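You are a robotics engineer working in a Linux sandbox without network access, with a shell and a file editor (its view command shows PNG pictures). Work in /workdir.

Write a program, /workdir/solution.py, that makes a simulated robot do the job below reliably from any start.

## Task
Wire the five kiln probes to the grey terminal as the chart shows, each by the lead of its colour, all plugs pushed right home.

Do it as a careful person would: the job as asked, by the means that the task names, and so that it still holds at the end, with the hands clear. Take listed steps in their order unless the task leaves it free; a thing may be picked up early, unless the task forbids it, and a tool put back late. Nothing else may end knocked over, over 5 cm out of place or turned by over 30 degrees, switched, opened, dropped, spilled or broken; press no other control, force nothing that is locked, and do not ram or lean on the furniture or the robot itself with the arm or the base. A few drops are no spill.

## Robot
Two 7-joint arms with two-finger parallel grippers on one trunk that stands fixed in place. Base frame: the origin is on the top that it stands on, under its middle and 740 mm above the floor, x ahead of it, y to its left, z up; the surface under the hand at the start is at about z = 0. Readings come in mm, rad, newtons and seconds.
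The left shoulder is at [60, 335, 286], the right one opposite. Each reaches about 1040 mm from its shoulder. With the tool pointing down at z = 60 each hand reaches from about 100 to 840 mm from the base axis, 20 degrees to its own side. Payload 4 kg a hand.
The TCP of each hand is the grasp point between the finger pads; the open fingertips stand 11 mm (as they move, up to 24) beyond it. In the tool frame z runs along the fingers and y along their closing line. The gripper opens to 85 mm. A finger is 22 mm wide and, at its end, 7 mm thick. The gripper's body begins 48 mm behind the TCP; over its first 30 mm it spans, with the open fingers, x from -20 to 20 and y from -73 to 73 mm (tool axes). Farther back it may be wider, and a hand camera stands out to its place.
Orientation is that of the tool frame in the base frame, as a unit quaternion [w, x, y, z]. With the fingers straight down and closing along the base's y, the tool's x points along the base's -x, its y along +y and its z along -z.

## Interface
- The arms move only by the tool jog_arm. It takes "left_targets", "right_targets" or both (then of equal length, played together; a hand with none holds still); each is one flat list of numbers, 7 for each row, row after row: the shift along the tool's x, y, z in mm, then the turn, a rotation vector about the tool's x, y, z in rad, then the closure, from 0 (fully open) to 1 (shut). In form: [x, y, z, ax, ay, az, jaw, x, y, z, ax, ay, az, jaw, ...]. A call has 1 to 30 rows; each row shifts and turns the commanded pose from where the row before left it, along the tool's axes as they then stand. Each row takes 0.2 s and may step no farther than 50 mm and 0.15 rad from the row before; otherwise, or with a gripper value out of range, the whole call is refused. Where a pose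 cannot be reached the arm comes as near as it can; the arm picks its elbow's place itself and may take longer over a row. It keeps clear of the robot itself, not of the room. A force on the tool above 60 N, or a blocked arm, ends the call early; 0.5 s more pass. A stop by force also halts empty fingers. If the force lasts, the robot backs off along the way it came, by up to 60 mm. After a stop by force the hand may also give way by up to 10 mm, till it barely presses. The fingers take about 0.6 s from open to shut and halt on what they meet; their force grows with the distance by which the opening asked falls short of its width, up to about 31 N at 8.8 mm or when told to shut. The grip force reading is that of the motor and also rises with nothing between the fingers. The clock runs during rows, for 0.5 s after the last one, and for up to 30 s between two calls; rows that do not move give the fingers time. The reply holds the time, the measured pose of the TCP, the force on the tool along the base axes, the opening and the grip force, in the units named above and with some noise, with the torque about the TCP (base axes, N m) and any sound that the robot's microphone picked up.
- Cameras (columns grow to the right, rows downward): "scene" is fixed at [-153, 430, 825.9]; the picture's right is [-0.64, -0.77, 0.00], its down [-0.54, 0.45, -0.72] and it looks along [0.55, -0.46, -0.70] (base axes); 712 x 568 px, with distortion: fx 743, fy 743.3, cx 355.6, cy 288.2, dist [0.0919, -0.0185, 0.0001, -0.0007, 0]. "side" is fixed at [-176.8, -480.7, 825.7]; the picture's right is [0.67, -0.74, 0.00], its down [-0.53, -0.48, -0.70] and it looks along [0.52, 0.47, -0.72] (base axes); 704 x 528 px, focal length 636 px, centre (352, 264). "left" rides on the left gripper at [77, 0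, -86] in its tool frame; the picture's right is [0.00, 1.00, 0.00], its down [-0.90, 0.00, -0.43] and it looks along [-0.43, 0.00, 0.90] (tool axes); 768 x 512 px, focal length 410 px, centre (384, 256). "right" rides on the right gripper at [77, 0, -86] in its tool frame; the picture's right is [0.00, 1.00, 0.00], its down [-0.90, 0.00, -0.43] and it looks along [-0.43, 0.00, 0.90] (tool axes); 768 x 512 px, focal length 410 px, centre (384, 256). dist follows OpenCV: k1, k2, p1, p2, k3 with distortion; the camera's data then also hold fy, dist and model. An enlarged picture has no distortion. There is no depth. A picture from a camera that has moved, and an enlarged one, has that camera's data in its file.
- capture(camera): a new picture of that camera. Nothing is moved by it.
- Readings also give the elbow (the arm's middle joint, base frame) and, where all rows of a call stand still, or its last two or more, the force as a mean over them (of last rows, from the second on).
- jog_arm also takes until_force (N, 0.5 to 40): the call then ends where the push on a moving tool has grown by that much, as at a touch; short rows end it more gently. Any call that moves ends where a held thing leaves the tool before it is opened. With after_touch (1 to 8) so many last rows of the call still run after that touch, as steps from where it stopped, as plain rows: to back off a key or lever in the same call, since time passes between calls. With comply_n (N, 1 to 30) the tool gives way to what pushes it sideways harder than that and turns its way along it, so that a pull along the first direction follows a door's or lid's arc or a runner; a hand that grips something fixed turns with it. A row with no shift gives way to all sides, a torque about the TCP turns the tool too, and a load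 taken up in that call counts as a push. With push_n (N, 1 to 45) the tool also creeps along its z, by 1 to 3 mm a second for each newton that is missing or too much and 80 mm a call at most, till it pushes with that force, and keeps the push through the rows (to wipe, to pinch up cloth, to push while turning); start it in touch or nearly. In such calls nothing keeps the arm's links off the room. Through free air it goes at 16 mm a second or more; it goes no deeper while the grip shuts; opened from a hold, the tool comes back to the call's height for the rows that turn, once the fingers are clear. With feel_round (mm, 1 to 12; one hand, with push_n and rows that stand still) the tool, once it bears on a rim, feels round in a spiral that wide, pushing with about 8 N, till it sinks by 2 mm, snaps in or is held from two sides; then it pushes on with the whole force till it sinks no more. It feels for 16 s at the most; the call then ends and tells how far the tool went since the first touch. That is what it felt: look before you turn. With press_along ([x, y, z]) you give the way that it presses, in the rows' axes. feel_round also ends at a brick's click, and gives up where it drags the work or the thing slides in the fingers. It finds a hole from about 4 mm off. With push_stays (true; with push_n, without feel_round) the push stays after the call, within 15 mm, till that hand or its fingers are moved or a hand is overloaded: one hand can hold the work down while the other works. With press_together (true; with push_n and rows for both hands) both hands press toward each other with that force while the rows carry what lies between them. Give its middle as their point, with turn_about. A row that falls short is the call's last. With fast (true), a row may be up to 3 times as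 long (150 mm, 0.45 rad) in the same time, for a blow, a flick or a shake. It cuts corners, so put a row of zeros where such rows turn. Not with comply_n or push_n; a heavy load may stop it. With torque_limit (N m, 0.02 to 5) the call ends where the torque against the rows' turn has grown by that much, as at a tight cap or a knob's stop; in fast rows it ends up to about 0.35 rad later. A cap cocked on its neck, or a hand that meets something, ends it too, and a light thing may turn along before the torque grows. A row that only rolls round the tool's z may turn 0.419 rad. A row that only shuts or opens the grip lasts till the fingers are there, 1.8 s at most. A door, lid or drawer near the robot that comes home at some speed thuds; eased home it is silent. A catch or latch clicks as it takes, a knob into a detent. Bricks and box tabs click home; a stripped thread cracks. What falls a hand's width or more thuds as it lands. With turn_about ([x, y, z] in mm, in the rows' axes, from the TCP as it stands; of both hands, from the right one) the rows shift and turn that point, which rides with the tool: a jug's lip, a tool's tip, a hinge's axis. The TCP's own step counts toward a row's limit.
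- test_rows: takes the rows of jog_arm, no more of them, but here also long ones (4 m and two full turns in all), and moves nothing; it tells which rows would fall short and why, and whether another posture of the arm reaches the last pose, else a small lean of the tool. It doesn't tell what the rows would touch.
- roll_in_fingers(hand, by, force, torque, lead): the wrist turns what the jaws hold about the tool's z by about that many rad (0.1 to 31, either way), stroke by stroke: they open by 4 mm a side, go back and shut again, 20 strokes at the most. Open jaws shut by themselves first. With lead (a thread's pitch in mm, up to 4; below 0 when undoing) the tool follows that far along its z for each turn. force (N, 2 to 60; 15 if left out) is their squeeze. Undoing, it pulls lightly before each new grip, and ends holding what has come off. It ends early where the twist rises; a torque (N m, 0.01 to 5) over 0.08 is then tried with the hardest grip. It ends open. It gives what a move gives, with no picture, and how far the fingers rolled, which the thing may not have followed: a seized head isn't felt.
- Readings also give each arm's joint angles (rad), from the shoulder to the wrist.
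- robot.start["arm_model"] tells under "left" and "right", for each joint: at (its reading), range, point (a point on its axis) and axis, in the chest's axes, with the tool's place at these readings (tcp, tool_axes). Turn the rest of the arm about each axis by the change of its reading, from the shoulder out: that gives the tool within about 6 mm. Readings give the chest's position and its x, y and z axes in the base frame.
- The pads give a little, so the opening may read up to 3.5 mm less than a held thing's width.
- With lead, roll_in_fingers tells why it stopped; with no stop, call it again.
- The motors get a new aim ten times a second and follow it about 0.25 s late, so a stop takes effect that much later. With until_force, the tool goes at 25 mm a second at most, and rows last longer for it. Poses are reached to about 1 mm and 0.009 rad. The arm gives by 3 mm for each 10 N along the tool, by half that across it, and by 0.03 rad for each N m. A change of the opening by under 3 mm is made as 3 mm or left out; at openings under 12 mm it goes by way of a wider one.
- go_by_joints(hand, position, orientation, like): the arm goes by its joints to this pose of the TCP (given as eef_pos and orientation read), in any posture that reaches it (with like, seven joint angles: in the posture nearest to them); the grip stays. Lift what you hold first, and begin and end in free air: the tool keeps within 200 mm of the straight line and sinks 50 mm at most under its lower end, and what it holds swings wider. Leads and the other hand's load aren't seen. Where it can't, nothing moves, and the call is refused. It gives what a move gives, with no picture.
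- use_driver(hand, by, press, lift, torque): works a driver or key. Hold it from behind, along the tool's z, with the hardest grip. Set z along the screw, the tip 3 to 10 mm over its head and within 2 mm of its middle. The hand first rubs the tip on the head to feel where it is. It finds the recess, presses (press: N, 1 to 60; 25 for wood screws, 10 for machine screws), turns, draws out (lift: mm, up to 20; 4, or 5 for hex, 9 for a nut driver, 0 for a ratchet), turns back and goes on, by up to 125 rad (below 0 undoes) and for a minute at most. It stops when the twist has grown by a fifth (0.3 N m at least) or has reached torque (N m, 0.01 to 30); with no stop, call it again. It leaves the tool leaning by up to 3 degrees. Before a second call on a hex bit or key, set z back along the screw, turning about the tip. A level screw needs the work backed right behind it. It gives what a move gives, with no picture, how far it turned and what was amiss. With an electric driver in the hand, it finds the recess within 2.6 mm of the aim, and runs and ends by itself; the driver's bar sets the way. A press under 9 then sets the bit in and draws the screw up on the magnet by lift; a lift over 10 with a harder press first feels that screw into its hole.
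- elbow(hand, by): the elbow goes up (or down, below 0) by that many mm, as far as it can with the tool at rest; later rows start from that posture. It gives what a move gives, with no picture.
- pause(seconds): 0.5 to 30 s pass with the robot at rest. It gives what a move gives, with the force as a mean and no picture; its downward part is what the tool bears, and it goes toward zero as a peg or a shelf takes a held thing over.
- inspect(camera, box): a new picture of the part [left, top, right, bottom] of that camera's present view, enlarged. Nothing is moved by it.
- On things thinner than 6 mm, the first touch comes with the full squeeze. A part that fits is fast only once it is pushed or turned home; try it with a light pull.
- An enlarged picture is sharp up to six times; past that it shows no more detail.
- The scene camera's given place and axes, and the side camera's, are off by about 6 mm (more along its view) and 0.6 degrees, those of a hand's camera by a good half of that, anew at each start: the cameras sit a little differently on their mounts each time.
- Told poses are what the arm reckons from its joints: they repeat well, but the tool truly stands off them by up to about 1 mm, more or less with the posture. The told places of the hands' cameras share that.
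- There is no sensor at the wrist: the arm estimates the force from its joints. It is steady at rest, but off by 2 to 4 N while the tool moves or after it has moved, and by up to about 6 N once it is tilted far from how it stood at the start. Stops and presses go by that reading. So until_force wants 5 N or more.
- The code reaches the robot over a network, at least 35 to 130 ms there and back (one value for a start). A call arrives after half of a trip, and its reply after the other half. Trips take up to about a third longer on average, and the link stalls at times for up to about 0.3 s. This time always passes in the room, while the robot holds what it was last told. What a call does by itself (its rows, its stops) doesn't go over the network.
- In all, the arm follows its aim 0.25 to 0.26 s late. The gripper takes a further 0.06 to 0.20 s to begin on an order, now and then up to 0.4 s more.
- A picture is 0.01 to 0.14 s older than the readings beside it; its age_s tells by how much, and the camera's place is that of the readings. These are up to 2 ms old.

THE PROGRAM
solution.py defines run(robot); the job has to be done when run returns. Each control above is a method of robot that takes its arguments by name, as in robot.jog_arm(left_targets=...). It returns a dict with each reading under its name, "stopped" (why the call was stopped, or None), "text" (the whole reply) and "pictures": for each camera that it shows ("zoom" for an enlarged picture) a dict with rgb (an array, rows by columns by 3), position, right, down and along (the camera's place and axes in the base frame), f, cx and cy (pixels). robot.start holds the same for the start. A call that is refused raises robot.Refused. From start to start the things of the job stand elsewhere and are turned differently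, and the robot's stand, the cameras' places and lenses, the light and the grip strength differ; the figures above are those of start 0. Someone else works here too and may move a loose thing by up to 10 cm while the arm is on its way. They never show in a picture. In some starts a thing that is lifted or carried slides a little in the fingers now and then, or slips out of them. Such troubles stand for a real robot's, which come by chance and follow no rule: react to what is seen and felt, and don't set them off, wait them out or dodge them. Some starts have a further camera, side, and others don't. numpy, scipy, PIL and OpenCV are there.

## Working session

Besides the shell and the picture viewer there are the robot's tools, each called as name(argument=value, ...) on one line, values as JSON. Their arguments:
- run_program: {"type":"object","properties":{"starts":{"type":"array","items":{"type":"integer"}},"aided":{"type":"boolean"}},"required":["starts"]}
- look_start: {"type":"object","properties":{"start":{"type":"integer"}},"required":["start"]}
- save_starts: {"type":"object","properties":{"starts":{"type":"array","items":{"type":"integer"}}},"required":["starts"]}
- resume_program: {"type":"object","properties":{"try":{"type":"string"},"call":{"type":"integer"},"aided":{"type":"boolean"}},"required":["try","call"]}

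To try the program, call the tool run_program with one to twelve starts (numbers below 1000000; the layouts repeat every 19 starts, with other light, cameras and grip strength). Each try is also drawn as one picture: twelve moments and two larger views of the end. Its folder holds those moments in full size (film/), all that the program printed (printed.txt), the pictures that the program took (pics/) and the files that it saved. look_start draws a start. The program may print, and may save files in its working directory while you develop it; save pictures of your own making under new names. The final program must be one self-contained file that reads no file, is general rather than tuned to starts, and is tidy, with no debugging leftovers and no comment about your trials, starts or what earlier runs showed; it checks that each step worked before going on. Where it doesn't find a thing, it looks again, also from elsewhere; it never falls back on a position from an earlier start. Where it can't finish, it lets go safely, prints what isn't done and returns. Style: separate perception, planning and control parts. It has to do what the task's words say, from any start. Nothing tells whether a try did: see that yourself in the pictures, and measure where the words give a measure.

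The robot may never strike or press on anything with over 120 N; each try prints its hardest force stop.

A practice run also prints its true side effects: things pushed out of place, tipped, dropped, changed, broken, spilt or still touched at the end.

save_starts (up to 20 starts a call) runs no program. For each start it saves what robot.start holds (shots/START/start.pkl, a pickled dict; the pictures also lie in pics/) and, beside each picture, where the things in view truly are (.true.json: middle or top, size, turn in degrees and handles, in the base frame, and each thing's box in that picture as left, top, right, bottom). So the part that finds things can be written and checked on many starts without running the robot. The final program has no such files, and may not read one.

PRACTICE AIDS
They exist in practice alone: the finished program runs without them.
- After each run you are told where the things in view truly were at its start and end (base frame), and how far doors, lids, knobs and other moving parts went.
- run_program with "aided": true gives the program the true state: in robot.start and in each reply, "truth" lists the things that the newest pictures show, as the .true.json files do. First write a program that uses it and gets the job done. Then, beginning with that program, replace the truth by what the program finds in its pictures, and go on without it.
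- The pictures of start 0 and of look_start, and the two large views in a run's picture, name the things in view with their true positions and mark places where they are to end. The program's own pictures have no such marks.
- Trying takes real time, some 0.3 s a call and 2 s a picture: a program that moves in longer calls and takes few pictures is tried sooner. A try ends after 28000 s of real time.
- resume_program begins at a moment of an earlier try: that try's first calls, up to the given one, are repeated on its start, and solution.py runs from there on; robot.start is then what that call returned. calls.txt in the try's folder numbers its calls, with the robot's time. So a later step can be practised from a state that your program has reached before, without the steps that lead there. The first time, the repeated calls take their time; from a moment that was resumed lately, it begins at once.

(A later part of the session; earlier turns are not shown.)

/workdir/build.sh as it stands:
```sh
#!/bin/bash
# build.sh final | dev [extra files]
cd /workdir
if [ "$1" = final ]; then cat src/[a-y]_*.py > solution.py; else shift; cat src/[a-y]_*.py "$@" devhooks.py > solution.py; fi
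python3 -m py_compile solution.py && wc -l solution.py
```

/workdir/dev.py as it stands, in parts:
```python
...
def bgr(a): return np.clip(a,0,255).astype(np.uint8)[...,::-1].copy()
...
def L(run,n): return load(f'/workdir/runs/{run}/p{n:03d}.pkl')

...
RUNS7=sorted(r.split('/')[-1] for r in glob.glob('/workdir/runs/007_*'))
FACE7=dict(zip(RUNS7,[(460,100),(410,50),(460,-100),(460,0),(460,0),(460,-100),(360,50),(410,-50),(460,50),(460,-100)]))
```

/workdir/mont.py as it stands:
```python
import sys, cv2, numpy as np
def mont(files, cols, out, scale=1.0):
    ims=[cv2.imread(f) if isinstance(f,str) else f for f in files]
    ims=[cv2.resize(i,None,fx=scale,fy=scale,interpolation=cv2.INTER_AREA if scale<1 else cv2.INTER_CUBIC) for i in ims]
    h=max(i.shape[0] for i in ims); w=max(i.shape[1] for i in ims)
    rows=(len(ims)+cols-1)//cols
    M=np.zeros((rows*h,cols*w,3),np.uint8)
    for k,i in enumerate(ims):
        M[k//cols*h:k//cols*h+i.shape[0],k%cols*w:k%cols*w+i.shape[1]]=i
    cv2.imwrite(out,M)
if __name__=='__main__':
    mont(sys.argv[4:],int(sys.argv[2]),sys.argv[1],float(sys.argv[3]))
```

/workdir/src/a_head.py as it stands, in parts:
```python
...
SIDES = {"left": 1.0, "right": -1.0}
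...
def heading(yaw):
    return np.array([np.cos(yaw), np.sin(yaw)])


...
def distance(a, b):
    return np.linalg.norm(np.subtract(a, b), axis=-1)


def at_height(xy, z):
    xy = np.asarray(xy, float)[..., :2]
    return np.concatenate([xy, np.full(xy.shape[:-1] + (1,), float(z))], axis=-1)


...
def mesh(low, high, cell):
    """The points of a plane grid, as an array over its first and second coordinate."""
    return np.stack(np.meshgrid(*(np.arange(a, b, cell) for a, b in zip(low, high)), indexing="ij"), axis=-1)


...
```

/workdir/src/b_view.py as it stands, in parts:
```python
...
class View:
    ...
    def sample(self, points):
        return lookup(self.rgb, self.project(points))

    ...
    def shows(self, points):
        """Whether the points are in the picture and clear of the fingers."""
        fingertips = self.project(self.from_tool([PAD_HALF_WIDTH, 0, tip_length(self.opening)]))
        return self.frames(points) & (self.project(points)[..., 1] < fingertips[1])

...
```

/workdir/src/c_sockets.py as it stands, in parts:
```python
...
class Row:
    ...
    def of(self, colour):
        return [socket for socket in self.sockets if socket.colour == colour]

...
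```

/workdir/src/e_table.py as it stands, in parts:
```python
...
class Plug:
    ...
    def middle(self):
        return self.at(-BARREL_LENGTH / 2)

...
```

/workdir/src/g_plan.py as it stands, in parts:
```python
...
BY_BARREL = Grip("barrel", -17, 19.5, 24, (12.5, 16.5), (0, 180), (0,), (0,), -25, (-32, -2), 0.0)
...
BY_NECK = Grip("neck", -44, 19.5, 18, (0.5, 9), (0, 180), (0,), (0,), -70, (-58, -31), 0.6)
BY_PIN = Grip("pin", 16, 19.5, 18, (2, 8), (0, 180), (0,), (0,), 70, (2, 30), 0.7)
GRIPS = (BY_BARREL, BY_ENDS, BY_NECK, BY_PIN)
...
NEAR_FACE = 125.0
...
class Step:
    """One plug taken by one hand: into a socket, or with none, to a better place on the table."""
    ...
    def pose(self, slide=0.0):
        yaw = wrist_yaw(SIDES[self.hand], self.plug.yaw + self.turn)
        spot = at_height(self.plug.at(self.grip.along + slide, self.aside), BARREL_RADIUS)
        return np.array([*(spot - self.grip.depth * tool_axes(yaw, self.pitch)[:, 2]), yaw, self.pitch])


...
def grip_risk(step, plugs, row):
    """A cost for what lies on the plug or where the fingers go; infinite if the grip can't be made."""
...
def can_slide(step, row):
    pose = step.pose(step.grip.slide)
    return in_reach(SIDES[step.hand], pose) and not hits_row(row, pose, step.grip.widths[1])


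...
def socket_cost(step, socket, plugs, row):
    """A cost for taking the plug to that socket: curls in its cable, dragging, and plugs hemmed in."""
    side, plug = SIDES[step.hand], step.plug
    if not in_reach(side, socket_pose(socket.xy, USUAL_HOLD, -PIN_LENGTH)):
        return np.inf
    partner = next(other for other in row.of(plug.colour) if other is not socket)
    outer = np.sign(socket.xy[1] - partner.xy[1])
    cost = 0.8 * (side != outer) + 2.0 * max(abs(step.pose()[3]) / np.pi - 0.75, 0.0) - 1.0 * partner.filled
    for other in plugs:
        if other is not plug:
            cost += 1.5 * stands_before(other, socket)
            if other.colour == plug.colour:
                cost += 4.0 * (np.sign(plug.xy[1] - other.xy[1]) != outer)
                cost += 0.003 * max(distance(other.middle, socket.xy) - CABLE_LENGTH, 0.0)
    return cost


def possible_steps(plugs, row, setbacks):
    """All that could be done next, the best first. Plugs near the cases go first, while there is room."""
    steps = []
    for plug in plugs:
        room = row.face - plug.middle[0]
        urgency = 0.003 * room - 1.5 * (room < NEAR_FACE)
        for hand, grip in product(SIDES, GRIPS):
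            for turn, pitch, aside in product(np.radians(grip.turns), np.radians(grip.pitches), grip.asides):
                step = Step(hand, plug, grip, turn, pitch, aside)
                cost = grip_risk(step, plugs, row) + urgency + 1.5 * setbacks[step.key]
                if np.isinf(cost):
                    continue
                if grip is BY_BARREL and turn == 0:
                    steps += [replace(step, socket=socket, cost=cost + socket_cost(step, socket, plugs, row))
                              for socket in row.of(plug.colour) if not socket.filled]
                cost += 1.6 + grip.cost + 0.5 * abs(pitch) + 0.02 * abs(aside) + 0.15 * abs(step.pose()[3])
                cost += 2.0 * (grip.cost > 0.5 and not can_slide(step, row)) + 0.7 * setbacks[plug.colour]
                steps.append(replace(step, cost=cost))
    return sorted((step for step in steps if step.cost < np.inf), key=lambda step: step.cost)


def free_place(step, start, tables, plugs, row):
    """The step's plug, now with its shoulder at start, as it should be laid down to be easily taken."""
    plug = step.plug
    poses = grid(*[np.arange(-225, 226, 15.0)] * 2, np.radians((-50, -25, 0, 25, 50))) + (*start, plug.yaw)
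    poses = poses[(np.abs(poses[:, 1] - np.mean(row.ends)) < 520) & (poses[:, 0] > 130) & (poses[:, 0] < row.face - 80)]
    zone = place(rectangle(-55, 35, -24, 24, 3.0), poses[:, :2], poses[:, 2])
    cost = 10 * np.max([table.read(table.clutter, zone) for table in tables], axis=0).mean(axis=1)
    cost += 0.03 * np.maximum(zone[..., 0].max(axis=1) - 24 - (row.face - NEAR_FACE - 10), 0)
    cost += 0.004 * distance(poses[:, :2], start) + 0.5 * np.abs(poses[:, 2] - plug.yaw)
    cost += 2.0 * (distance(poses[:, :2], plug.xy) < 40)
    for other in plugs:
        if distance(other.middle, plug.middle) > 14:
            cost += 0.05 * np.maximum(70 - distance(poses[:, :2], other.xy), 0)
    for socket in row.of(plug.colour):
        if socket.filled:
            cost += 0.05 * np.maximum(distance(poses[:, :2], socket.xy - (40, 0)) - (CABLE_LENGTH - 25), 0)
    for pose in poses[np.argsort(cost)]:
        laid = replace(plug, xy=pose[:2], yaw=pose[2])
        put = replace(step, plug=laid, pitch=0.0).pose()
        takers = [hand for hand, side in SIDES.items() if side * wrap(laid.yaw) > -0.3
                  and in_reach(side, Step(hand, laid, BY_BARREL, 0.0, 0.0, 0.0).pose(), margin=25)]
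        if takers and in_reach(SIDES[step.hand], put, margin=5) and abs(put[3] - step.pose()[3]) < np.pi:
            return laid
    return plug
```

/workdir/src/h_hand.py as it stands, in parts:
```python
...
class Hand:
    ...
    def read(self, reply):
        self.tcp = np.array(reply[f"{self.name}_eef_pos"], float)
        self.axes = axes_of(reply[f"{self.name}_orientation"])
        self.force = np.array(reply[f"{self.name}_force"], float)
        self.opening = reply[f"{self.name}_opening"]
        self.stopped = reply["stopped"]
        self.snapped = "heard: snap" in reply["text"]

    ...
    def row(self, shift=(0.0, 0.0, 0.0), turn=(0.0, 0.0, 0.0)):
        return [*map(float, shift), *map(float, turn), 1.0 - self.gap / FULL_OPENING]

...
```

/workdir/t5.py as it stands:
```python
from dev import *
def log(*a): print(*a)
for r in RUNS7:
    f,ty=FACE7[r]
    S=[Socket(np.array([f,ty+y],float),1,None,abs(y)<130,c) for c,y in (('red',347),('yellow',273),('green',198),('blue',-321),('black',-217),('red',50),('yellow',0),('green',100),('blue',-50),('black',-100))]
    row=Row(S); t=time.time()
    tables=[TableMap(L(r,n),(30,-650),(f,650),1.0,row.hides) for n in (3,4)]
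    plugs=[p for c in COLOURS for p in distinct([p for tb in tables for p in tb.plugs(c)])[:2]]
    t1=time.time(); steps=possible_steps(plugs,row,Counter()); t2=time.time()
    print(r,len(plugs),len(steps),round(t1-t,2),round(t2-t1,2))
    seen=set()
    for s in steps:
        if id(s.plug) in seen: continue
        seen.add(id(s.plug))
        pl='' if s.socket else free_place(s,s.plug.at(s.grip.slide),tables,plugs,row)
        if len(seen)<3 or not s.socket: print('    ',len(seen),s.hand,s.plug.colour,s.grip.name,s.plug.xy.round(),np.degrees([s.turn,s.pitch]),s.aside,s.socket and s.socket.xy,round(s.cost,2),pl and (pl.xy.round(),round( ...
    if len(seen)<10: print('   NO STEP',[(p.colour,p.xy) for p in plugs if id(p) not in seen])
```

View /workdir/start0/pics/000_scene.png

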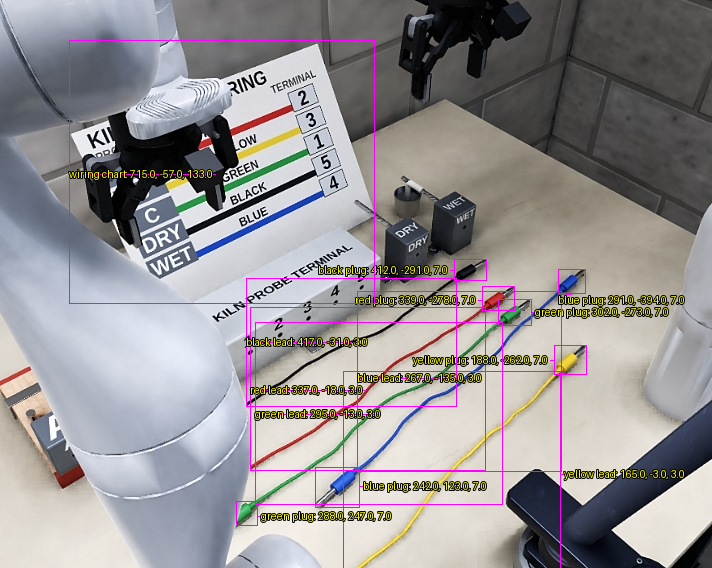

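```bash
cd /workdir && python3 t5.py 2>&1 | head -80
cat > t6.py <<'E'
from dev import *
ims=[]
for r in RUNS7:
    f,ty=FACE7[r]
    pts=at_height(mesh((30,-650),(f+60,650),1.5),7.5)
    out=np.zeros(pts.shape,np.float32); w=np.zeros(pts.shape[:2])
    for n,sg in ((3,1),(4,-1)):
        v=L(r,n); s=v.shows(pts)*(1+1e3*(np.sign(pts[...,1])==np.sign(v.origin[1])))
        out+=v.sample(pts)*s[...,None]; w+=s
    im=bgr(out/np.maximum(w,1e-6)[...,None])[::-1,::-1].copy()
    cv2.putText(im,r,(5,20),0,0.6,(255,0,255),2)
    ims.append(im)
mont(ims,2,'view/a.png',1.0)
E
python3 t6.py
```

```text
007_start21 10 260 0.79 0.21
     1 right black barrel [ 372. -156.] [0. 0.] 0 [ 460. -117.] 0.31 
     2 left red ends [ 421. -280.] [90.  0.] 0 None 0.43 (array([ 331., -265.]), -88)
     3 left black ends [422. 367.] [-90.   0.] 0 None 0.43 (array([317., 547.]), 85)
     4 left red ends [401. 248.] [-90.   0.] 0 None 0.48 (array([326., 158.]), 89)
     5 left yellow ends [410. -54.] [90.  0.] 0 None 0.52 (array([320., -24.]), -94)
     8 right green ends [287. 342.] [-90.   0.] 0 None 2.32 (array([317., 192.]), 90)
     9 right blue ends [253. 321.] [-90.   0.] 0 None 2.44 (array([208., 111.]), 86)
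     10 left blue ends [ 220. -211.] [90.  0.] 0 None 2.53 (array([ 265., -121.]), -94)
007_start22 10 289 0.75 0.24
     1 right black barrel [ 326. -144.] [0. 0.] 0 [ 410. -167.] -1.0 
     2 left black ends [352. 384.] [-90.   0.] 0 None 0.48 (array([262., 549.]), 87)
     3 left red ends [ 293. -316.] [90.  0.] 0 None 0.65 (array([ 263., -106.]), -90)
     4 left red ends [277. 216.] [-90.   0.] 0 None 2.2 (array([217.,  96.]), 92)
     5 left green ends [ 245. -236.] [90.  0.] 0 None 2.3 (array([ 260., -101.]), -89)
     6 right green ends [243. 295.] [-90.   0.] 0 None 2.3 (array([243., 130.]), 90)
     7 left blue ends [ 207. -155.] [90.  0.] 0 None 2.42 (array([177., -95.]), -87)
     8 right blue ends [180. 375.] [-90.   0.] 0 None 2.49 (array([270., 150.]), 92)
     9 left yellow ends [ 149. -218.] [90.  0.] 0 None 2.58 (array([269., -98.]), -90)
     10 right yellow ends [140. 314.] [-90.   0.] 0 None 2.61 (array([245., 134.]), 91)
007_start23 10 227 0.77 0.17
     1 right red barrel [ 338. -329.] [0. 0.] 0 [460. -50.] -1.13 
     2 left black ends [410. 234.] [-90.   0.] 0 None 0.46 (array([305., 129.]), 87)
     3 right green ends [ 415. -402.] [90.  0.] 0 None 0.47 (array([ 310., -492.]), -81)
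     4 left green ends [432. 104.] [ 90. -20.] 0 None 0.96 (array([282., 104.]), 55)
     5 right black ends [ 444. -283.] [-90. -20.] -5 None 1.05 (array([ 294., -178.]), -66)
     7 left red ends [334. 202.] [-90.   0.] 0 None 2.18 (array([289., 187.]), 90)
     8 right blue ends [ 265. -412.] [ 90. -20.] 0 None 2.59 (array([ 310., -487.]), -82)
     9 right yellow ends [181. 213.] [-90.   0.] 0 None 2.65 (array([256., 138.]), 87)
     10 left yellow ends [ 164. -318.] [90.  0.] 0 None 2.69 (array([ 299., -198.]), -92)
007_start25 10 296 0.79 0.23
     1 right black barrel [ 390. -259.] [0. 0.] 0 [ 460. -217.] 0.32 
     2 left blue barrel [322. 391.] [0. 0.] 0 [460. -50.] 0.41 
     3 left red ends [418. 285.] [-90.   0.] 0 None 0.47 (array([283., 165.]), 77)
     4 left green ends [402. 144.] [-90.   0.] 0 None 0.48 (array([282., 144.]), 92)
     8 left blue ends [ 316. -140.] [90.  0.] 0 None 2.23 (array([ 271., -140.]), -90)
     9 right green ends [ 300. -374.] [ 90. -20.] 0 None 2.48 (array([ 315., -464.]), -105)
     10 left yellow ends [209. 400.] [-90. -20.] 0 None 2.73 (array([314., 475.]), 90)
007_start28 10 316 0.73 0.23
     1 right red barrel [ 373. -353.] [0. 0.] 0 [460.  50.] -1.25 
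     2 left blue barrel [334. 375.] [0. 0.] 0 [460. -50.] -1.13 
     5 left blue ends [ 408. -148.] [90.  0.] 0 None 0.48 (array([ 258., -148.]), -85)
     6 left red ends [348. 156.] [-90.   0.] 0 None 0.66 (array([258., 141.]), 83)
     8 right green ends [296. 268.] [-90.   0.] 0 None 2.29 (array([326., 223.]), 90)
     9 right yellow ends [209. 255.] [-90.   0.] 0 None 2.58 (array([254., 135.]), 83)
     10 left yellow barrel [ 137. -271.] [180.   0.] 0 None 2.78 (array([ 246., -141.]), -98)
007_start30 10 308 0.81 0.24
     1 right black barrel [ 392. -382.] [0. 0.] 0 [ 460. -317.] -1.28 
     2 left black barrel [373. 148.] [0. 0.] 0 [ 460. -200.] -1.03 
     4 left green ends [395. 274.] [-90.   0.] 0 None 0.54 (array([320., 244.]), 102)
     6 left red ends [341. 172.] [-90.   0.] 0 None 0.67 (array([311., 202.]), 86)
     7 left green barrel [ 276. -242.] [180.   0.] 0 None 2.34 (array([ 252., -143.]), -103)
     8 left yellow ends [ 200. -288.] [90.  0.] 0 None 2.58 (array([ 260., -153.]), -90)
     9 right yellow ends [187. 243.] [-90.   0.] 0 None 2.62 (array([322., 243.]), 91)
     10 right blue ends [ 201. -384.] [ 90. -20.] 0 None 2.76 (array([ 321., -459.]), -93)
007_start31 10 244 0.6 0.19
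     1 right yellow barrel [220. -76.] [0. 0.] 0 [360.  50.] 0.76 
     2 left black ends [302. 361.] [-90. -20.] 5 None 0.76 (array([242., 571.]), 95)
     3 left black ends [ 340. -163.] [-90. -20.] 0 None 1.02 (array([145., -73.]), -87)
     4 left red ends [ 235. -320.] [90.  0.] 0 None 2.18 (array([ 265., -155.]), -90)
     5 right red ends [231. 214.] [-90.   0.] 0 None 2.19 (array([156.,  49.]), 90)
     6 right green ends [213. 304.] [-90.   0.] 0 None 2.25 (array([153.,  79.]), 87)
     7 left green ends [ 207. -215.] [90.  0.] 0 None 2.28 (array([147., -80.]), -85)
     8 left yellow ends [199. 445.] [-90. -20.] 0 None 2.46 (array([229., 580.]), 89)
     9 right blue ends [130. 280.] [-90.   0.] 0 None 2.49 (array([160.,  85.]), 89)
     10 left blue ends [ 108. -247.] [90.  0.] 0 None 2.56 (array([153., -52.]), -93)
007_start32 10 273 0.64 0.21
     1 left black barrel [325. 258.] [0. 0.] 0 [ 410. -150.] -1.24 
     2 right red barrel [ 314. -394.] [0. 0.] 0 [410.   0.] -1.21 
     3 left red barrel [309. 124.] [0. 0.] 0 None 0.6 (array([167., -50.]), 72)
     4 left green ends [249. 102.] [-90.   0.] 0 None 2.28 (array([219.,  72.]), 90)
     5 left black barrel [ 231. -241.] [180.   0.] 0 None 2.41 (array([ 226., -113.]), -90)
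     6 right green ends [ 263. -432.] [ 90. -20.] 0 None 2.43 (array([ 263., -552.]), -87)
     7 right blue ends [181. 137.] [-90.   0.] 0 None 2.49 (array([166.,   2.]), 93)
     8 right blue ends [ 214. -395.] [ 90. -20.] 0 None 2.57 (array([ 274., -545.]), -87)
     9 right yellow ends [134. 274.] [-90.   0.] 0 None 2.64 (array([164.,  49.]), 87)
     10 left yellow ends [ 112. -259.] [90.  0.] 0 None 2.7 (array([157., -79.]), -94)
007_start33 10 295 0.73 0.21
     1 right red barrel [ 394. -341.] [0. 0.] 0 [460. 100.] -1.29 
     2 left black ends [432. 307.] [-90.   0.] 0 None 0.39 (array([327., 487.]), 90)
```

View /workdir/view/a.png

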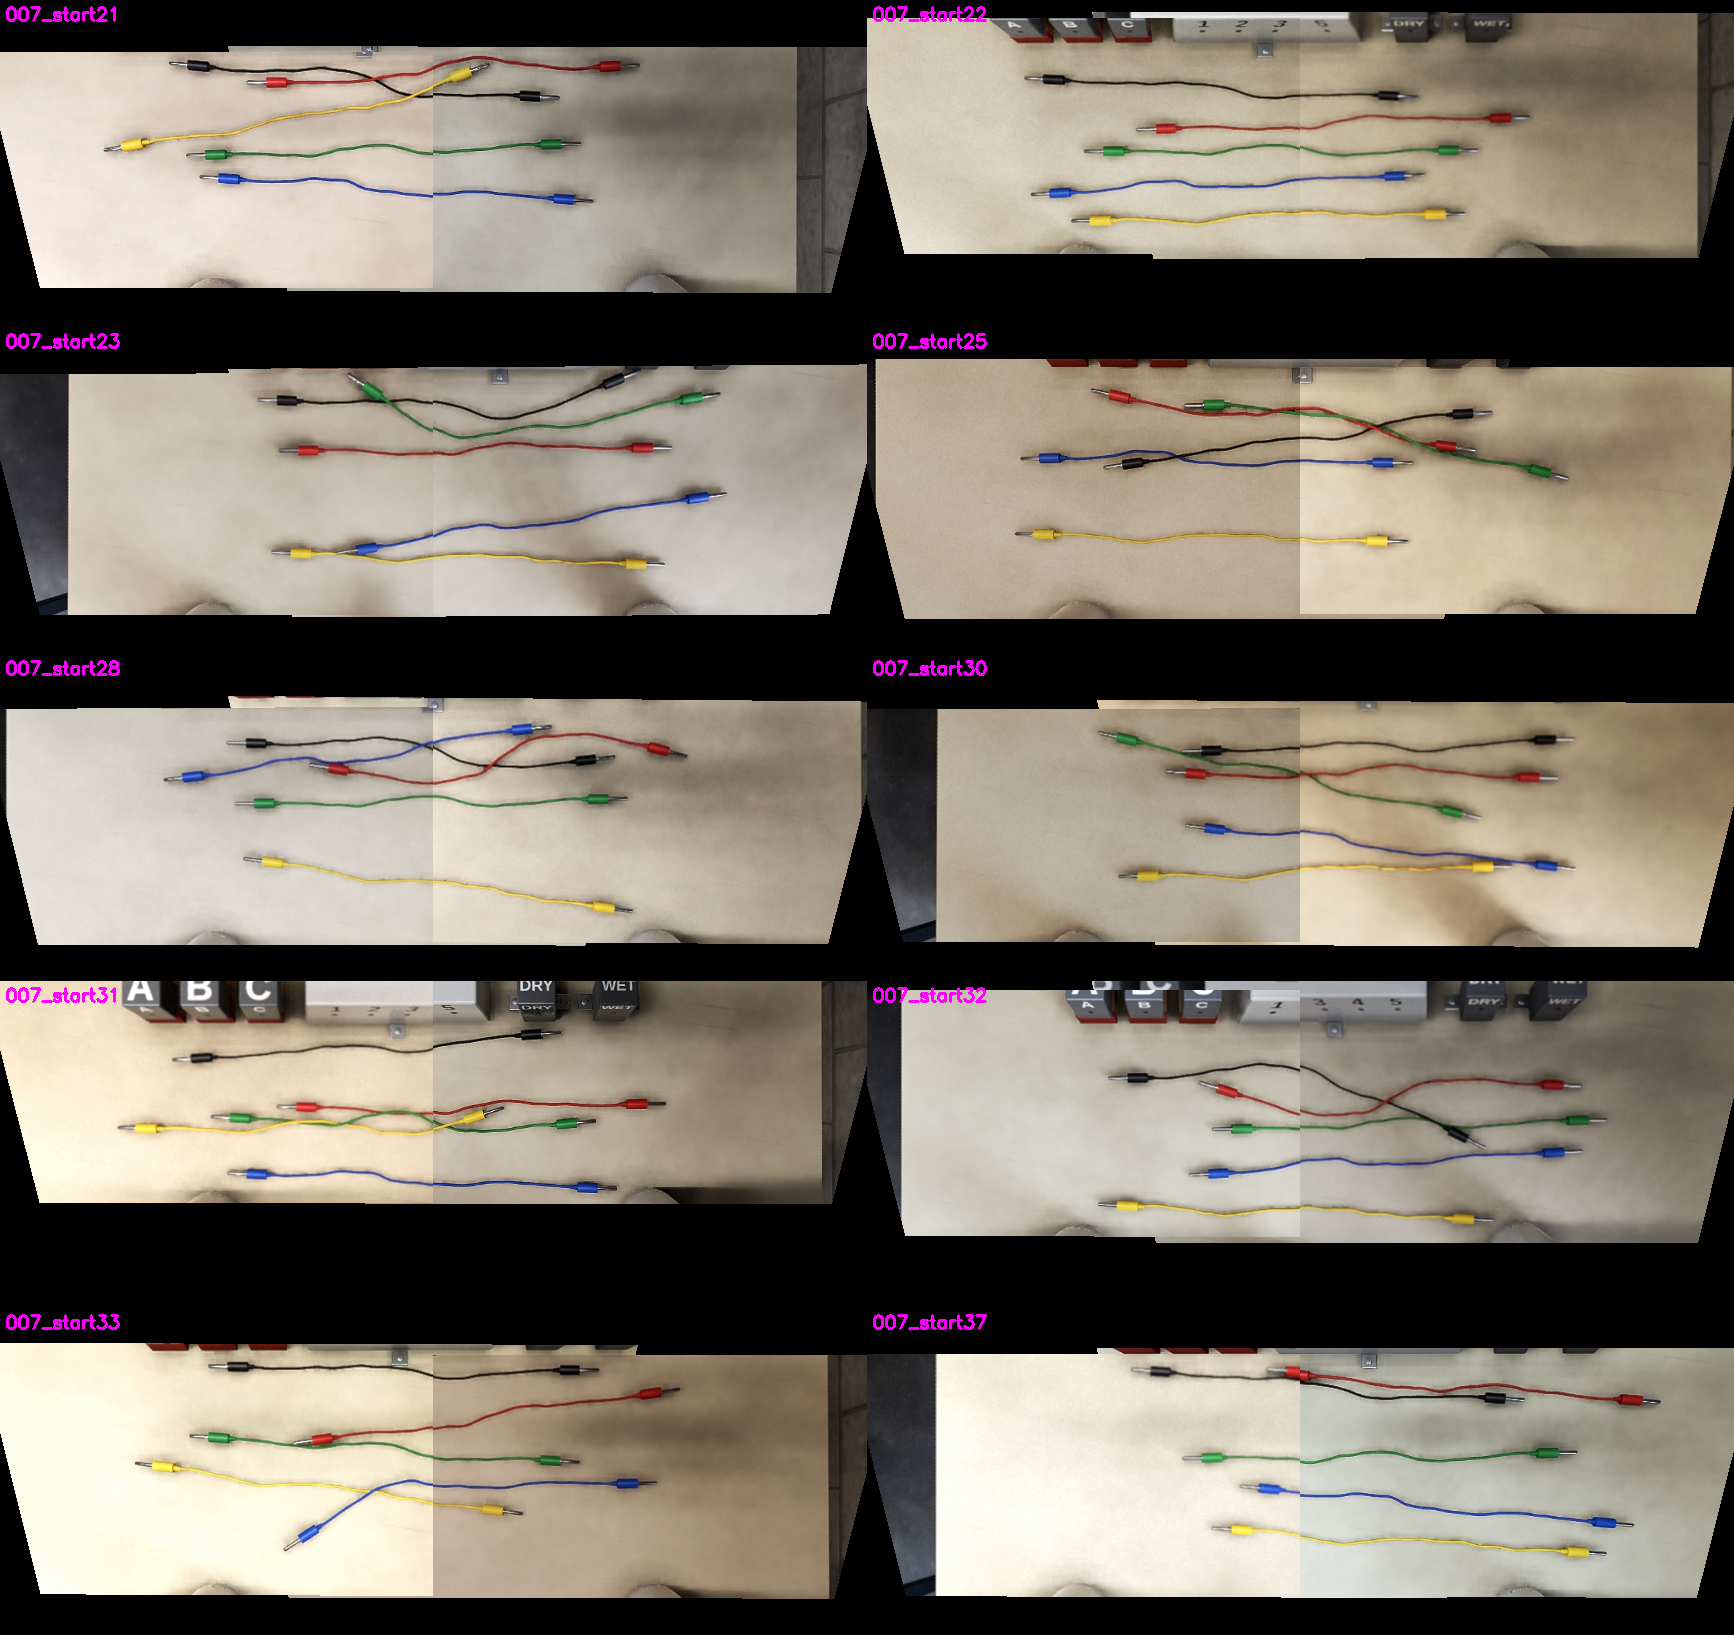

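```bash
cd /workdir && python3 - <<'E'
s=open('src/g_plan.py').read()
old=s[s.index('def possible_steps'):s.index('def free_place')]
new='''def ways_to_take(plug, plugs, row, setbacks):
    """Every way in which a hand could take the plug, with the risk as its cost."""
    for hand, grip in product(SIDES, GRIPS):
        for turn, pitch, aside in product(np.radians(grip.turns), np.radians(grip.pitches), grip.asides):
            step = Step(hand, plug, grip, turn, pitch, aside)
            step.cost = grip_risk(step, plugs, row) + 1.5 * setbacks[step.key]
            if step.cost < np.inf:
                yield step


def moving_cost(step, row):
    """A cost for taking the plug that way only to lay it elsewhere."""
    _, y, _, yaw, pitch = step.pose()
    cost = 1.6 + step.grip.cost + 0.5 * abs(pitch) + 0.02 * abs(step.aside) + 0.15 * abs(yaw)
    cost += 0.001 * max(-SIDES[step.hand] * y, 0.0)
    return cost + 2.0 * (step.grip in (BY_NECK, BY_PIN) and not can_slide(step, row))


def possible_steps(plugs, row, setbacks):
    """All that could be done next, the best first. Plugs near the cases go first, while there is room."""
    steps = []
    for plug in plugs:
        room = row.face - plug.middle[0]
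        urgency = 0.003 * room - 1.5 * (room < NEAR_FACE)
        ways = list(ways_to_take(plug, plugs, row, setbacks))
        ready = False
        for step, socket in product(ways, row.of(plug.colour)):
            if step.grip is BY_BARREL and step.turn == 0 and not socket.filled:
                cost = step.cost + socket_cost(step, socket, plugs, row)
                ready |= step.cost < 1.2 and cost < 3
                steps.append(replace(step, socket=socket, cost=cost + urgency))
        needless = 5.0 * (ready and room > NEAR_FACE) + 1.0 * ready + 0.7 * setbacks[plug.colour]
        steps += [replace(step, cost=step.cost + moving_cost(step, row) + urgency + needless) for step in ways]
    return sorted((step for step in steps if step.cost < np.inf), key=lambda step: step.cost)


'''
s=s.replace(old,new)
s=s.replace("""    poses = poses[(np.abs(poses[:, 1] - np.mean(row.ends)) < 520) & (poses[:, 0] > 130) & (poses[:, 0] < row.face - 80)]
""","""    poses = poses[(np.abs(poses[:, 1] - np.mean(row.ends)) < 520) & (poses[:, 0] > 130) & (poses[:, 0] < row.face - 80)]
    lengthwise = (poses[:, :2] - start) @ heading(plug.yaw)
""")
s=s.replace("""    cost += 2.0 * (distance(poses[:, :2], plug.xy) < 40)
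""","""    cost += 0.005 * np.abs(lengthwise) + 0.01 * np.maximum(np.abs(poses[:, 1]) - 430, 0)
    cost += 2.0 * (distance(poses[:, :2], plug.xy) < 40)
""")
s=s.replace("cost = 10 * np.max([table.read","cost = 6 * np.max([table.read")
open('src/g_plan.py','w').write(s)
E
python3 t5.py 2>&1 | head -80
```

```text
007_start21 10 260 0.78 0.2
     1 right black barrel [ 372. -156.] [0. 0.] 0 [ 460. -117.] 0.31 
     2 right red ends [ 421. -280.] [90.  0.] 0 None 0.43 (array([ 331., -265.]), -88)
     3 left black ends [422. 367.] [-90.   0.] 0 None 0.43 (array([347., 382.]), 85)
     4 left red ends [401. 248.] [-90.   0.] 0 None 0.48 (array([326., 248.]), 89)
     5 left yellow ends [410. -54.] [90.  0.] 0 None 0.56 (array([320., -69.]), -94)
     8 left green ends [287. 342.] [-90. -20.] 0 None 2.49 (array([347., 342.]), 90)
     9 right blue ends [ 220. -211.] [ 90. -20.] 0 None 2.7 (array([ 325., -256.]), -94)
007_start22 10 289 0.73 0.22
     1 right black barrel [ 326. -144.] [0. 0.] 0 [ 410. -167.] -1.0 
     2 left black ends [352. 384.] [-90.   0.] 0 None 0.48 (array([322., 459.]), 87)
     4 left blue ends [ 207. -155.] [90.  0.] 0 None 2.56 (array([ 252., -140.]), -87)
     7 right yellow ends [140. 314.] [-90.   0.] 0 None 2.91 (array([245., 134.]), 91)
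007_start23 10 227 0.76 0.17
     1 right red barrel [ 338. -329.] [0. 0.] 0 [460. -50.] -1.13 
     2 left black ends [410. 234.] [-90.   0.] 0 None 0.46 (array([335., 279.]), 87)
     3 right green ends [ 415. -402.] [90.  0.] 0 None 0.47 (array([ 340., -417.]), -81)
     4 left green ends [432. 104.] [ 90. -20.] 0 None 0.96 (array([297., 134.]), 55)
     5 right black ends [ 444. -283.] [-90. -20.] -5 None 1.05 (array([ 309., -223.]), -91)
     8 right blue ends [ 265. -412.] [ 90. -20.] 0 None 2.59 (array([ 340., -412.]), -82)
     9 left yellow ends [181. 213.] [-90. -20.] 0 None 2.82 (array([271., 153.]), 87)
007_start25 10 296 0.79 0.24
     1 right black barrel [ 390. -259.] [0. 0.] 0 [ 460. -217.] 0.32 
     2 left blue barrel [322. 391.] [0. 0.] 0 [460. -50.] 0.41 
     3 left red ends [418. 285.] [-90.   0.] 0 None 0.47 (array([298., 195.]), 77)
     4 left green ends [402. 144.] [-90.   0.] 0 None 0.48 (array([282., 144.]), 92)
     8 right green ends [ 300. -374.] [ 90. -20.] 0 None 2.48 (array([ 330., -419.]), -105)
     10 left yellow ends [209. 400.] [-90. -20.] 0 None 2.73 (array([329., 460.]), 90)
007_start28 10 316 0.8 0.25
     1 right red barrel [ 373. -353.] [0. 0.] 0 [460.  50.] -1.25 
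     2 left blue barrel [334. 375.] [0. 0.] 0 [460. -50.] -1.13 
     5 right blue ends [ 408. -148.] [90.  0.] 0 None 0.48 (array([ 318., -163.]), -85)
     8 left green ends [296. 268.] [-90. -20.] 0 None 2.47 (array([326., 238.]), 90)
     9 left yellow ends [209. 255.] [-90. -20.] 0 None 2.75 (array([269., 150.]), 83)
007_start30 10 308 0.8 0.24
     1 right black barrel [ 392. -382.] [0. 0.] 0 [ 460. -317.] -1.28 
     2 left black barrel [373. 148.] [0. 0.] 0 [ 460. -200.] -1.03 
     4 left green ends [395. 274.] [-90.   0.] 0 None 0.54 (array([335., 274.]), 77)
     8 right blue ends [ 201. -384.] [ 90. -20.] 0 None 2.76 (array([ 336., -429.]), -93)
     9 left yellow ends [187. 243.] [-90. -20.] 0 None 2.8 (array([322., 243.]), 91)
007_start31 10 244 0.61 0.2
     1 right yellow barrel [220. -76.] [0. 0.] 0 [360.  50.] 0.76 
     2 left black ends [302. 361.] [-90. -20.] 5 None 0.76 (array([242., 136.]), 95)
     3 left black ends [ 340. -163.] [-90. -20.] 0 None 1.17 (array([145., -73.]), -87)
     4 left red ends [231. 214.] [-90. -20.] 0 None 2.36 (array([156.,  79.]), 90)
     5 left yellow ends [199. 445.] [-90. -20.] 0 None 2.46 (array([229., 580.]), 89)
007_start32 10 273 0.65 0.2
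     1 left black barrel [325. 258.] [0. 0.] 0 [ 410. -150.] -1.24 
     2 right red barrel [ 314. -394.] [0. 0.] 0 [410.   0.] -1.21 
     5 right green ends [ 263. -432.] [ 90. -20.] 0 None 2.43 (array([ 278., -537.]), -87)
     6 right blue ends [ 214. -395.] [ 90. -20.] 0 None 2.57 (array([ 274., -545.]), -87)
     8 right yellow ends [134. 274.] [-90.   0.] 0 None 2.9 (array([299., 199.]), 87)
007_start33 10 295 0.74 0.21
     1 right red barrel [ 394. -341.] [0. 0.] 0 [460. 100.] -1.29 
     2 left black ends [432. 307.] [-90.   0.] 0 None 0.39 (array([327., 262.]), 90)
     3 right black ends [ 429. -222.] [90.  0.] 0 None 0.4 (array([ 324., -252.]), -89)
     8 left yellow ends [284. 420.] [-90. -20.] 0 None 2.53 (array([329., 450.]), 83)
     9 right blue ends [ 257. -306.] [ 90. -20.] 0 None 2.59 (array([ 332., -276.]), -90)
007_start37 10 254 0.76 0.18
     1 right black barrel [ 383. -308.] [0. 0.] 0 [ 460. -317.] -0.92 
     2 right red barrel [ 380. -511.] [0. 0.] 0 [460. -50.] 0.24 
     3 left red ends [420.  16.] [-90.   0.] 0 None 0.44 (array([330.,  16.]), 85)
     4 left black ends [419. 216.] [-90.   0.] 0 None 0.44 (array([314., 216.]), 85)
     7 right green ends [ 303. -386.] [ 90. -20.] 0 None 2.45 (array([ 333., -431.]), -88)
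     8 right blue ends [ 196. -471.] [ 90. -20.] 0 None 2.78 (array([ 316., -471.]), -95)
     10 right yellow ends [ 153. -430.] [ 90. -40.] 0 None 3.08 (array([ 318., -475.]), -93)
```

```bash
cd /workdir && sed -i 's/ready |= step.cost < 1.2 and cost < 3/ready |= step.cost < 1.2 and cost < np.inf/; s/urgency = 0.003 \* room - 1.5 \* (room < NEAR_FACE)/urgency = 0.003 * room - 2.0 * (room < NEAR_FACE)/; s/cost += 1.5 \* stands_before(other, socket)/cost += 2.0 * stands_before(other, socket)/' src/g_plan.py && python3 t5.py 2>&1 | grep -A2 '^007' | grep -v '^--' && ./build.sh dev
```

```text
007_start21 10 260 0.76 0.21
     1 right red ends [ 421. -280.] [90.  0.] 0 None -0.07 (array([ 331., -265.]), -88)
     2 left black ends [422. 367.] [-90.   0.] 0 None -0.07 (array([347., 382.]), 85)
007_start22 10 289 0.71 0.22
     1 right black barrel [ 326. -144.] [0. 0.] 0 [ 410. -167.] -1.5 
     2 left black ends [352. 384.] [-90.   0.] 0 None -0.02 (array([322., 459.]), 87)
007_start23 10 227 0.75 0.17
     1 right red barrel [ 338. -329.] [0. 0.] 0 [460. -50.] -1.63 
     2 left black ends [410. 234.] [-90.   0.] 0 None -0.04 (array([335., 279.]), 87)
007_start25 10 296 0.76 0.23
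     1 left red ends [418. 285.] [-90.   0.] 0 None -0.03 (array([298., 195.]), 77)
     2 left green ends [402. 144.] [-90.   0.] 0 None -0.02 (array([282., 144.]), 92)
007_start28 10 316 0.77 0.24
     1 right red barrel [ 373. -353.] [0. 0.] 0 [460.  50.] -1.75 
     2 left blue barrel [334. 375.] [0. 0.] 0 [460. -50.] -1.63 
007_start30 10 308 0.81 0.24
     1 right black barrel [ 392. -382.] [0. 0.] 0 [ 460. -317.] -1.78 
     2 left black barrel [373. 148.] [0. 0.] 0 [ 460. -200.] -1.53 
007_start31 10 244 0.62 0.2
     1 left black ends [302. 361.] [-90. -20.] 5 None 0.26 (array([242., 136.]), 95)
     2 left black ends [ 340. -163.] [-90. -20.] 0 None 0.67 (array([145., -73.]), -87)
007_start32 10 273 0.66 0.2
     1 left black barrel [325. 258.] [0. 0.] 0 [ 410. -150.] -1.74 
     2 right red barrel [ 314. -394.] [0. 0.] 0 [410.   0.] -1.71 
007_start33 10 295 0.77 0.21
     1 right red barrel [ 394. -341.] [0. 0.] 0 [460. 100.] -1.79 
     2 left black ends [432. 307.] [-90.   0.] 0 None -0.11 (array([327., 262.]), 90)
007_start37 10 254 0.76 0.19
     1 right black barrel [ 383. -308.] [0. 0.] 0 [ 460. -317.] -1.42 
     2 left red ends [420.  16.] [-90.   0.] 0 None -0.06 (array([330.,  16.]), 85)
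1369 solution.py
```

run_program(starts=[0,22,23,31], aided=true)

```text
start 0: the program crashed; ended at 240 s after 210 calls; force stops 0; side effects: none; picture: runs/008_start0/film.png
truly, at the start (base frame, mm): red lead middle [337.0, -18.0, 3.0]; red plug middle [334.0, 242.0, 7.0], turned 1.0 degrees; red plug middle [339.0, -278.0, 7.0], turned -180.0 degrees; yellow lead middle [165.0, -3.0, 3.0]; yellow plug middle [143.0, 256.0, 7.0], turned -176.0 degrees; yellow plug middle [188.0, -262.0, 7.0], turned 5.0 degrees; green lead middle [295.0, -13.0, 3.0]; green plug middle [288.0, 247.0, 7.0], turned -179.0 degrees; green plug middle [302.0, -273.0, 7.0], turned 2.0 degrees; black lead middle [417.0, -31.0, 3.0]; black plug middle [425.0, 229.0, 7.0], turned 178.0 degrees; black plug middle [412.0, -291.0, 7.0], turned -1.0 degrees; blue lead middle [267.0, -135.0, 3.0]; blue plug middle [242.0, 123.0, 7.0], turned 6.0 degrees; blue plug middle [291.0, -394.0, 7.0], turned -175.0 degrees; wiring chart middle [715.0, -57.0, 133.0], turned -90.0 degrees
truly, at the end (base frame, mm): red lead middle [364.0, 165.0, 21.0]; red plug middle [455.0, 350.0, 50.0], turned -90.0 degrees; red plug middle [455.0, 50.0, 50.0], turned -92.0 degrees; yellow lead middle [165.0, -3.0, 3.0]; yellow plug middle [143.0, 256.0, 7.0], turned -176.0 degrees; yellow plug middle [188.0, -262.0, 7.0], turned 5.0 degrees; green lead middle [287.0, -14.0, 3.0]; green plug middle [292.0, 244.0, 8.0], turned 170.0 degrees; green plug middle [303.0, -273.0, 8.0], turned 2.0 degrees; black lead middle [366.0, -88.0, 25.0]; black plug middle [455.0, -100.0, 50.0], turned -90.0 degrees; black plug middle [455.0, -215.0, 50.0], turned -90.0 degrees; blue lead middle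 [291.0, -187.0, 13.0]; blue plug middle [455.0, -50.0, 50.0], turned -84.0 degrees; blue plug middle [295.0, -420.0, 8.0], turned -164.0 degrees
e "solution.py", line 1213, in make
    step = self.look_closely(hand, step)
  File "solution.py", line 1349, in _l
    s = _lc(self, hand, step); log("CLOSE", s.plug.xy, "yaw %.0f score %.2f" % (np.degrees(s.plug.yaw), s.plug.score), _true_rel(hand, s.plug.colour)); return s
  File "solution.py", line 1195, in look_closely
    if not self.send(hand, lifted(step.pose())):
           ~~~~~~~~~^^^^^^^^^^^^^^^^^^^^^^^^^^^
  File "solution.py", line 1118, in send
    travel({other: (310.0, other.side * 390.0, 420.0, 0.0, 0.0), hand: pose})
    ~~~~~~^^^^^^^^^^^^^^^^^^^^^^^^^^^^^^^^^^^^^^^^^^^^^^^^^^^^^^^^^^^^^^^^^^^
  File "solution.py", line 974, in travel
    play({hand: rows(hand)})
    ~~~~^^^^^^^^^^^^^^^^^^^^
  File "solution.py", line 957, in play
    reply = robot.jog_arm(**targets, **options)
  File "solution.py", line 1308, in g
    try: r = f(**kw)
             ~^^^^^^
           ~~~~~~~~~~~~^^
Refused: row 1 steps farther than a row can; nothing moved

During handling of the above exception, another exception occurred:

Traceback (most recent call last):
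  File "solution.py", line 1367, in run
    try: _run(Spy(robot))
         ~~~~^^^^^^^^^^^^
  File "solution.py", line 1292, in run
    job.stand(HOME[0], 0, HOME[1], HOME[2], 0)
    ~~~~~~~~~^^^^^^^^^^^^^^^^^^^^^^^^^^^^^^^^^
  File "solution.py", line 1108, in stand
    travel({hand: (x, y + hand.side * spread, z, 0.0, np.radians(pitch)) for hand in self.hands.values()})
    ~~~~~~^^^^^^^^^^^^^^^^^^^^^^^^^^^^^^^^^^^^^^^^^^^^^^^^^^^^^^^^^^^^^^^^^^^^^^^^^^^^^^^^^^^^^^^^^^^^^^^^
  File "solution.py", line 971, in travel
    play({hand: rows(hand) for hand in goals})
    ~~~~^^^^^^^^^^^^^^^^^^^^^^^^^^^^^^^^^^^^^^
  File "solution.py", line 957, in play
    reply = robot.jog_arm(**targets, **options)
  File "solution.py", line 1308, in g
    try: r = f(**kw)
             ~^^^^^^
Refused: row 1 steps farther than a row can; nothing moved

start 22: the program ran to its end; ended at 602 s after 474 calls; force stops 0; side effects: none; picture: runs/008_start22/film.png
truly, at the start (base frame, mm): red lead middle [288.0, -48.0, 3.0]; red plug middle [279.0, 211.0, 7.0], turned 2.0 degrees; red plug middle [295.0, -308.0, 7.0], turned -179.0 degrees; yellow lead middle [146.0, 50.0, 3.0]; yellow plug middle [142.0, 309.0, 7.0], turned -180.0 degrees; yellow plug middle [150.0, -211.0, 7.0], turned 1.0 degrees; green lead middle [246.0, 30.0, 3.0]; green plug middle [246.0, 290.0, 7.0], turned 179.0 degrees; green plug middle [246.0, -230.0, 7.0], turned 0.0 degrees; black lead middle [340.0, 119.0, 3.0]; black plug middle [355.0, 379.0, 7.0], turned 177.0 degrees; black plug middle [328.0, -140.0, 7.0], turned -2.0 degrees; blue lead middle [196.0, 111.0, 3.0]; blue plug middle [183.0, 370.0, 7.0], turned 3.0 degrees; blue plug middle [208.0, -149.0, 7.0], turned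 -178.0 degrees; wiring chart middle [646.0, 4.0, 133.0], turned -93.0 degrees
truly, at the end (base frame, mm): red lead middle [349.0, 225.0, 22.0]; red plug middle [405.0, 400.0, 50.0], turned 87.0 degrees; red plug middle [405.0, 100.0, 50.0], turned 89.0 degrees; yellow lead middle [325.0, -120.0, 24.0]; yellow plug middle [392.0, -212.0, 8.0], turned 179.0 degrees; yellow plug middle [405.0, 50.0, 50.0], turned 92.0 degrees; green lead middle [331.0, 112.0, 40.0]; green plug middle [405.0, 250.0, 50.0], turned -89.0 degrees; green plug middle [405.0, 150.0, 50.0], turned 91.0 degrees; black lead middle [292.0, -54.0, 24.0]; black plug middle [405.0, -50.0, 50.0], turned -89.0 degrees; black plug middle [405.0, -165.0, 50.0], turned 92.0 degrees; blue lead middle [324.0, -95.0, 43.0]; blue plug middle [403.0, -270.0, 50.0], turned 90.0 degrees; blue plug middle [405.0, 0.0, 50.0], turned -90.0 degrees; wiring chart middle [646.0, 4.0, 133.0], turned -93.0 degrees
red plug: something is in the fingers' way
red plug: the arm didn't get there
yellow plug: the plug isn't there
yellow plug: the arm didn't get there
yellow plug: the plug isn't there
yellow plug: the plug isn't there
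yellow plug: the plug isn't there
yellow plug: the plug isn't there
green plug: the fingers missed the plug
green plug: the plug isn't there
Not done: the yellow lead at the probe

start 23: the program ran to its end; ended at 579 s after 426 calls; force stops 0; side effects: none; picture: runs/008_start23/film.png
truly, at the start (base frame, mm): red lead middle [339.0, -65.0, 3.0]; red plug middle [336.0, 195.0, 7.0], turned 1.0 degrees; red plug middle [340.0, -325.0, 7.0], turned 180.0 degrees; yellow lead middle [173.0, -54.0, 3.0]; yellow plug middle [182.0, 205.0, 7.0], turned 178.0 degrees; yellow plug middle [165.0, -314.0, 7.0], turned -1.0 degrees; green lead middle [380.0, -144.0, 3.0]; green plug middle [432.0, 97.0, 7.0], turned 146.0 degrees; green plug middle [416.0, -398.0, 7.0], turned 10.0 degrees; black lead middle [406.0, -31.0, 3.0]; black plug middle [411.0, 227.0, 7.0], turned 178.0 degrees; black plug middle [444.0, -281.0, 7.0], turned 23.0 degrees; blue lead middle [227.0, -151.0, 3.0]; blue plug middle [187.0, 106.0, 7.0], turned 9.0 degrees; blue plug middle [266.0, -408.0, 7.0], turned -172.0 degrees; wiring chart middle [714.0, -145.0, 133.0], turned -90.0 degrees
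truly, at the end (base frame, mm): red lead middle [354.0, 76.0, 19.0]; red plug middle [455.0, 250.0, 50.0], turned -87.0 degrees; red plug middle [455.0, -50.0, 50.0], turned -93.0 degrees; yellow lead middle [336.0, 51.0, 24.0]; yellow plug middle [455.0, -100.0, 50.0], turned 88.0 degrees; yellow plug middle [455.0, 175.0, 50.0], turned -92.0 degrees; green lead middle [392.0, -20.0, 39.0]; green plug middle [455.0, 100.0, 50.0], turned -90.0 degrees; green plug middle [455.0, 0.0, 50.0], turned -89.0 degrees; black lead middle [380.0, -177.0, 33.0]; black plug middle [455.0, -200.0, 50.0], turned -90.0 degrees; black plug middle [455.0, -315.0, 50.0], turned 83.0 degrees; blue lead middle [331.0, -287.0, 22.0]; blue plug middle [455.0, -150.0, 50.0], turned -88.0 degrees; blue plug middle [455.0, -420.0, 50.0], turned -90.0 degrees; wiring chart middle [714.0, -145.0, 133.0], turned -90.0 degrees
red plug: something is in the fingers' way
green plug: the arm didn't get there
black plug: something is in the fingers' way
black plug: something is in the fingers' way
black plug: the plug isn't there
black plug: the fingers missed the plug
black plug: the fingers missed the plug
black plug: the fingers missed the plug
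All five probes are wired.

start 31: the program crashed; ended at 311 s after 261 calls; force stops 0; side effects: none; picture: runs/008_start31/film.png
truly, at the start (base frame, mm): red lead middle [231.0, -60.0, 3.0]; red plug middle [234.0, 199.0, 7.0], turned 178.0 degrees; red plug middle [234.0, -320.0, 7.0], turned 1.0 degrees; yellow lead middle [201.0, 179.0, 4.0]; yellow plug middle [202.0, 438.0, 7.0], turned -2.0 degrees; yellow plug middle [219.0, -77.0, 8.0], turned -153.0 degrees; green lead middle [209.0, 42.0, 4.0]; green plug middle [217.0, 299.0, 7.0], turned -3.0 degrees; green plug middle [206.0, -215.0, 7.0], turned -175.0 degrees; black lead middle [322.0, 97.0, 3.0]; black plug middle [307.0, 357.0, 7.0], turned -177.0 degrees; black plug middle [340.0, -162.0, 7.0], turned 4.0 degrees; blue lead middle [121.0, 14.0, 3.0]; blue plug middle [133.0, 274.0, 7.0], turned -2.0 degrees; blue plug middle [108.0, -246.0, 7.0], turned 177.0 degrees; wiring chart middle [606.0, -15.0, 133.0], turned -93.0 degrees
truly, at the end (base frame, mm): red lead middle [246.0, 237.0, 22.0]; red plug middle [355.0, 400.0, 50.0], turned -90.0 degrees; red plug middle [355.0, 100.0, 50.0], turned -92.0 degrees; yellow lead middle [237.0, 211.0, 22.0]; yellow plug middle [355.0, 325.0, 50.0], turned -89.0 degrees; yellow plug middle [355.0, 50.0, 50.0], turned -91.0 degrees; green lead middle [232.0, 111.0, 4.0]; green plug middle [160.0, 350.0, 8.0], turned -177.0 degrees; green plug middle [208.0, -122.0, 8.0], turned -37.0 degrees; black lead middle [247.0, 7.0, 12.0]; black plug middle [279.0, 256.0, 8.0], turned -16.0 degrees; black plug middle [355.0, -165.0, 50.0], turned 93.0 degrees; blue lead middle [121.0, 14.0, 3.0]; blue plug middle [133.0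, 274.0, 7.0], turned -2.0 degrees; blue plug middle [108.0, -246.0, 7.0], turned 177.0 degrees
e "solution.py", line 1213, in make
    step = self.look_closely(hand, step)
  File "solution.py", line 1349, in _l
    s = _lc(self, hand, step); log("CLOSE", s.plug.xy, "yaw %.0f score %.2f" % (np.degrees(s.plug.yaw), s.plug.score), _true_rel(hand, s.plug.colour)); return s
  File "solution.py", line 1195, in look_closely
    if not self.send(hand, lifted(step.pose())):
           ~~~~~~~~~^^^^^^^^^^^^^^^^^^^^^^^^^^^
  File "solution.py", line 1118, in send
    travel({other: (310.0, other.side * 390.0, 420.0, 0.0, 0.0), hand: pose})
    ~~~~~~^^^^^^^^^^^^^^^^^^^^^^^^^^^^^^^^^^^^^^^^^^^^^^^^^^^^^^^^^^^^^^^^^^^
  File "solution.py", line 974, in travel
    play({hand: rows(hand)})
    ~~~~^^^^^^^^^^^^^^^^^^^^
  File "solution.py", line 957, in play
    reply = robot.jog_arm(**targets, **options)
  File "solution.py", line 1308, in g
    try: r = f(**kw)
             ~^^^^^^
           ~~~~~~~~~~~~^^
Refused: row 1 steps farther than a row can; nothing moved

During handling of the above exception, another exception occurred:

Traceback (most recent call last):
  File "solution.py", line 1367, in run
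    try: _run(Spy(robot))
         ~~~~^^^^^^^^^^^^
  File "solution.py", line 1292, in run
    job.stand(HOME[0], 0, HOME[1], HOME[2], 0)
    ~~~~~~~~~^^^^^^^^^^^^^^^^^^^^^^^^^^^^^^^^^
  File "solution.py", line 1108, in stand
    travel({hand: (x, y + hand.side * spread, z, 0.0, np.radians(pitch)) for hand in self.hands.values()})
    ~~~~~~^^^^^^^^^^^^^^^^^^^^^^^^^^^^^^^^^^^^^^^^^^^^^^^^^^^^^^^^^^^^^^^^^^^^^^^^^^^^^^^^^^^^^^^^^^^^^^^^
  File "solution.py", line 971, in travel
    play({hand: rows(hand) for hand in goals})
    ~~~~^^^^^^^^^^^^^^^^^^^^^^^^^^^^^^^^^^^^^^
  File "solution.py", line 957, in play
    reply = robot.jog_arm(**targets, **options)
  File "solution.py", line 1308, in g
    try: r = f(**kw)
             ~^^^^^^
Refused: row 1 steps farther than a row can; nothing moved
```

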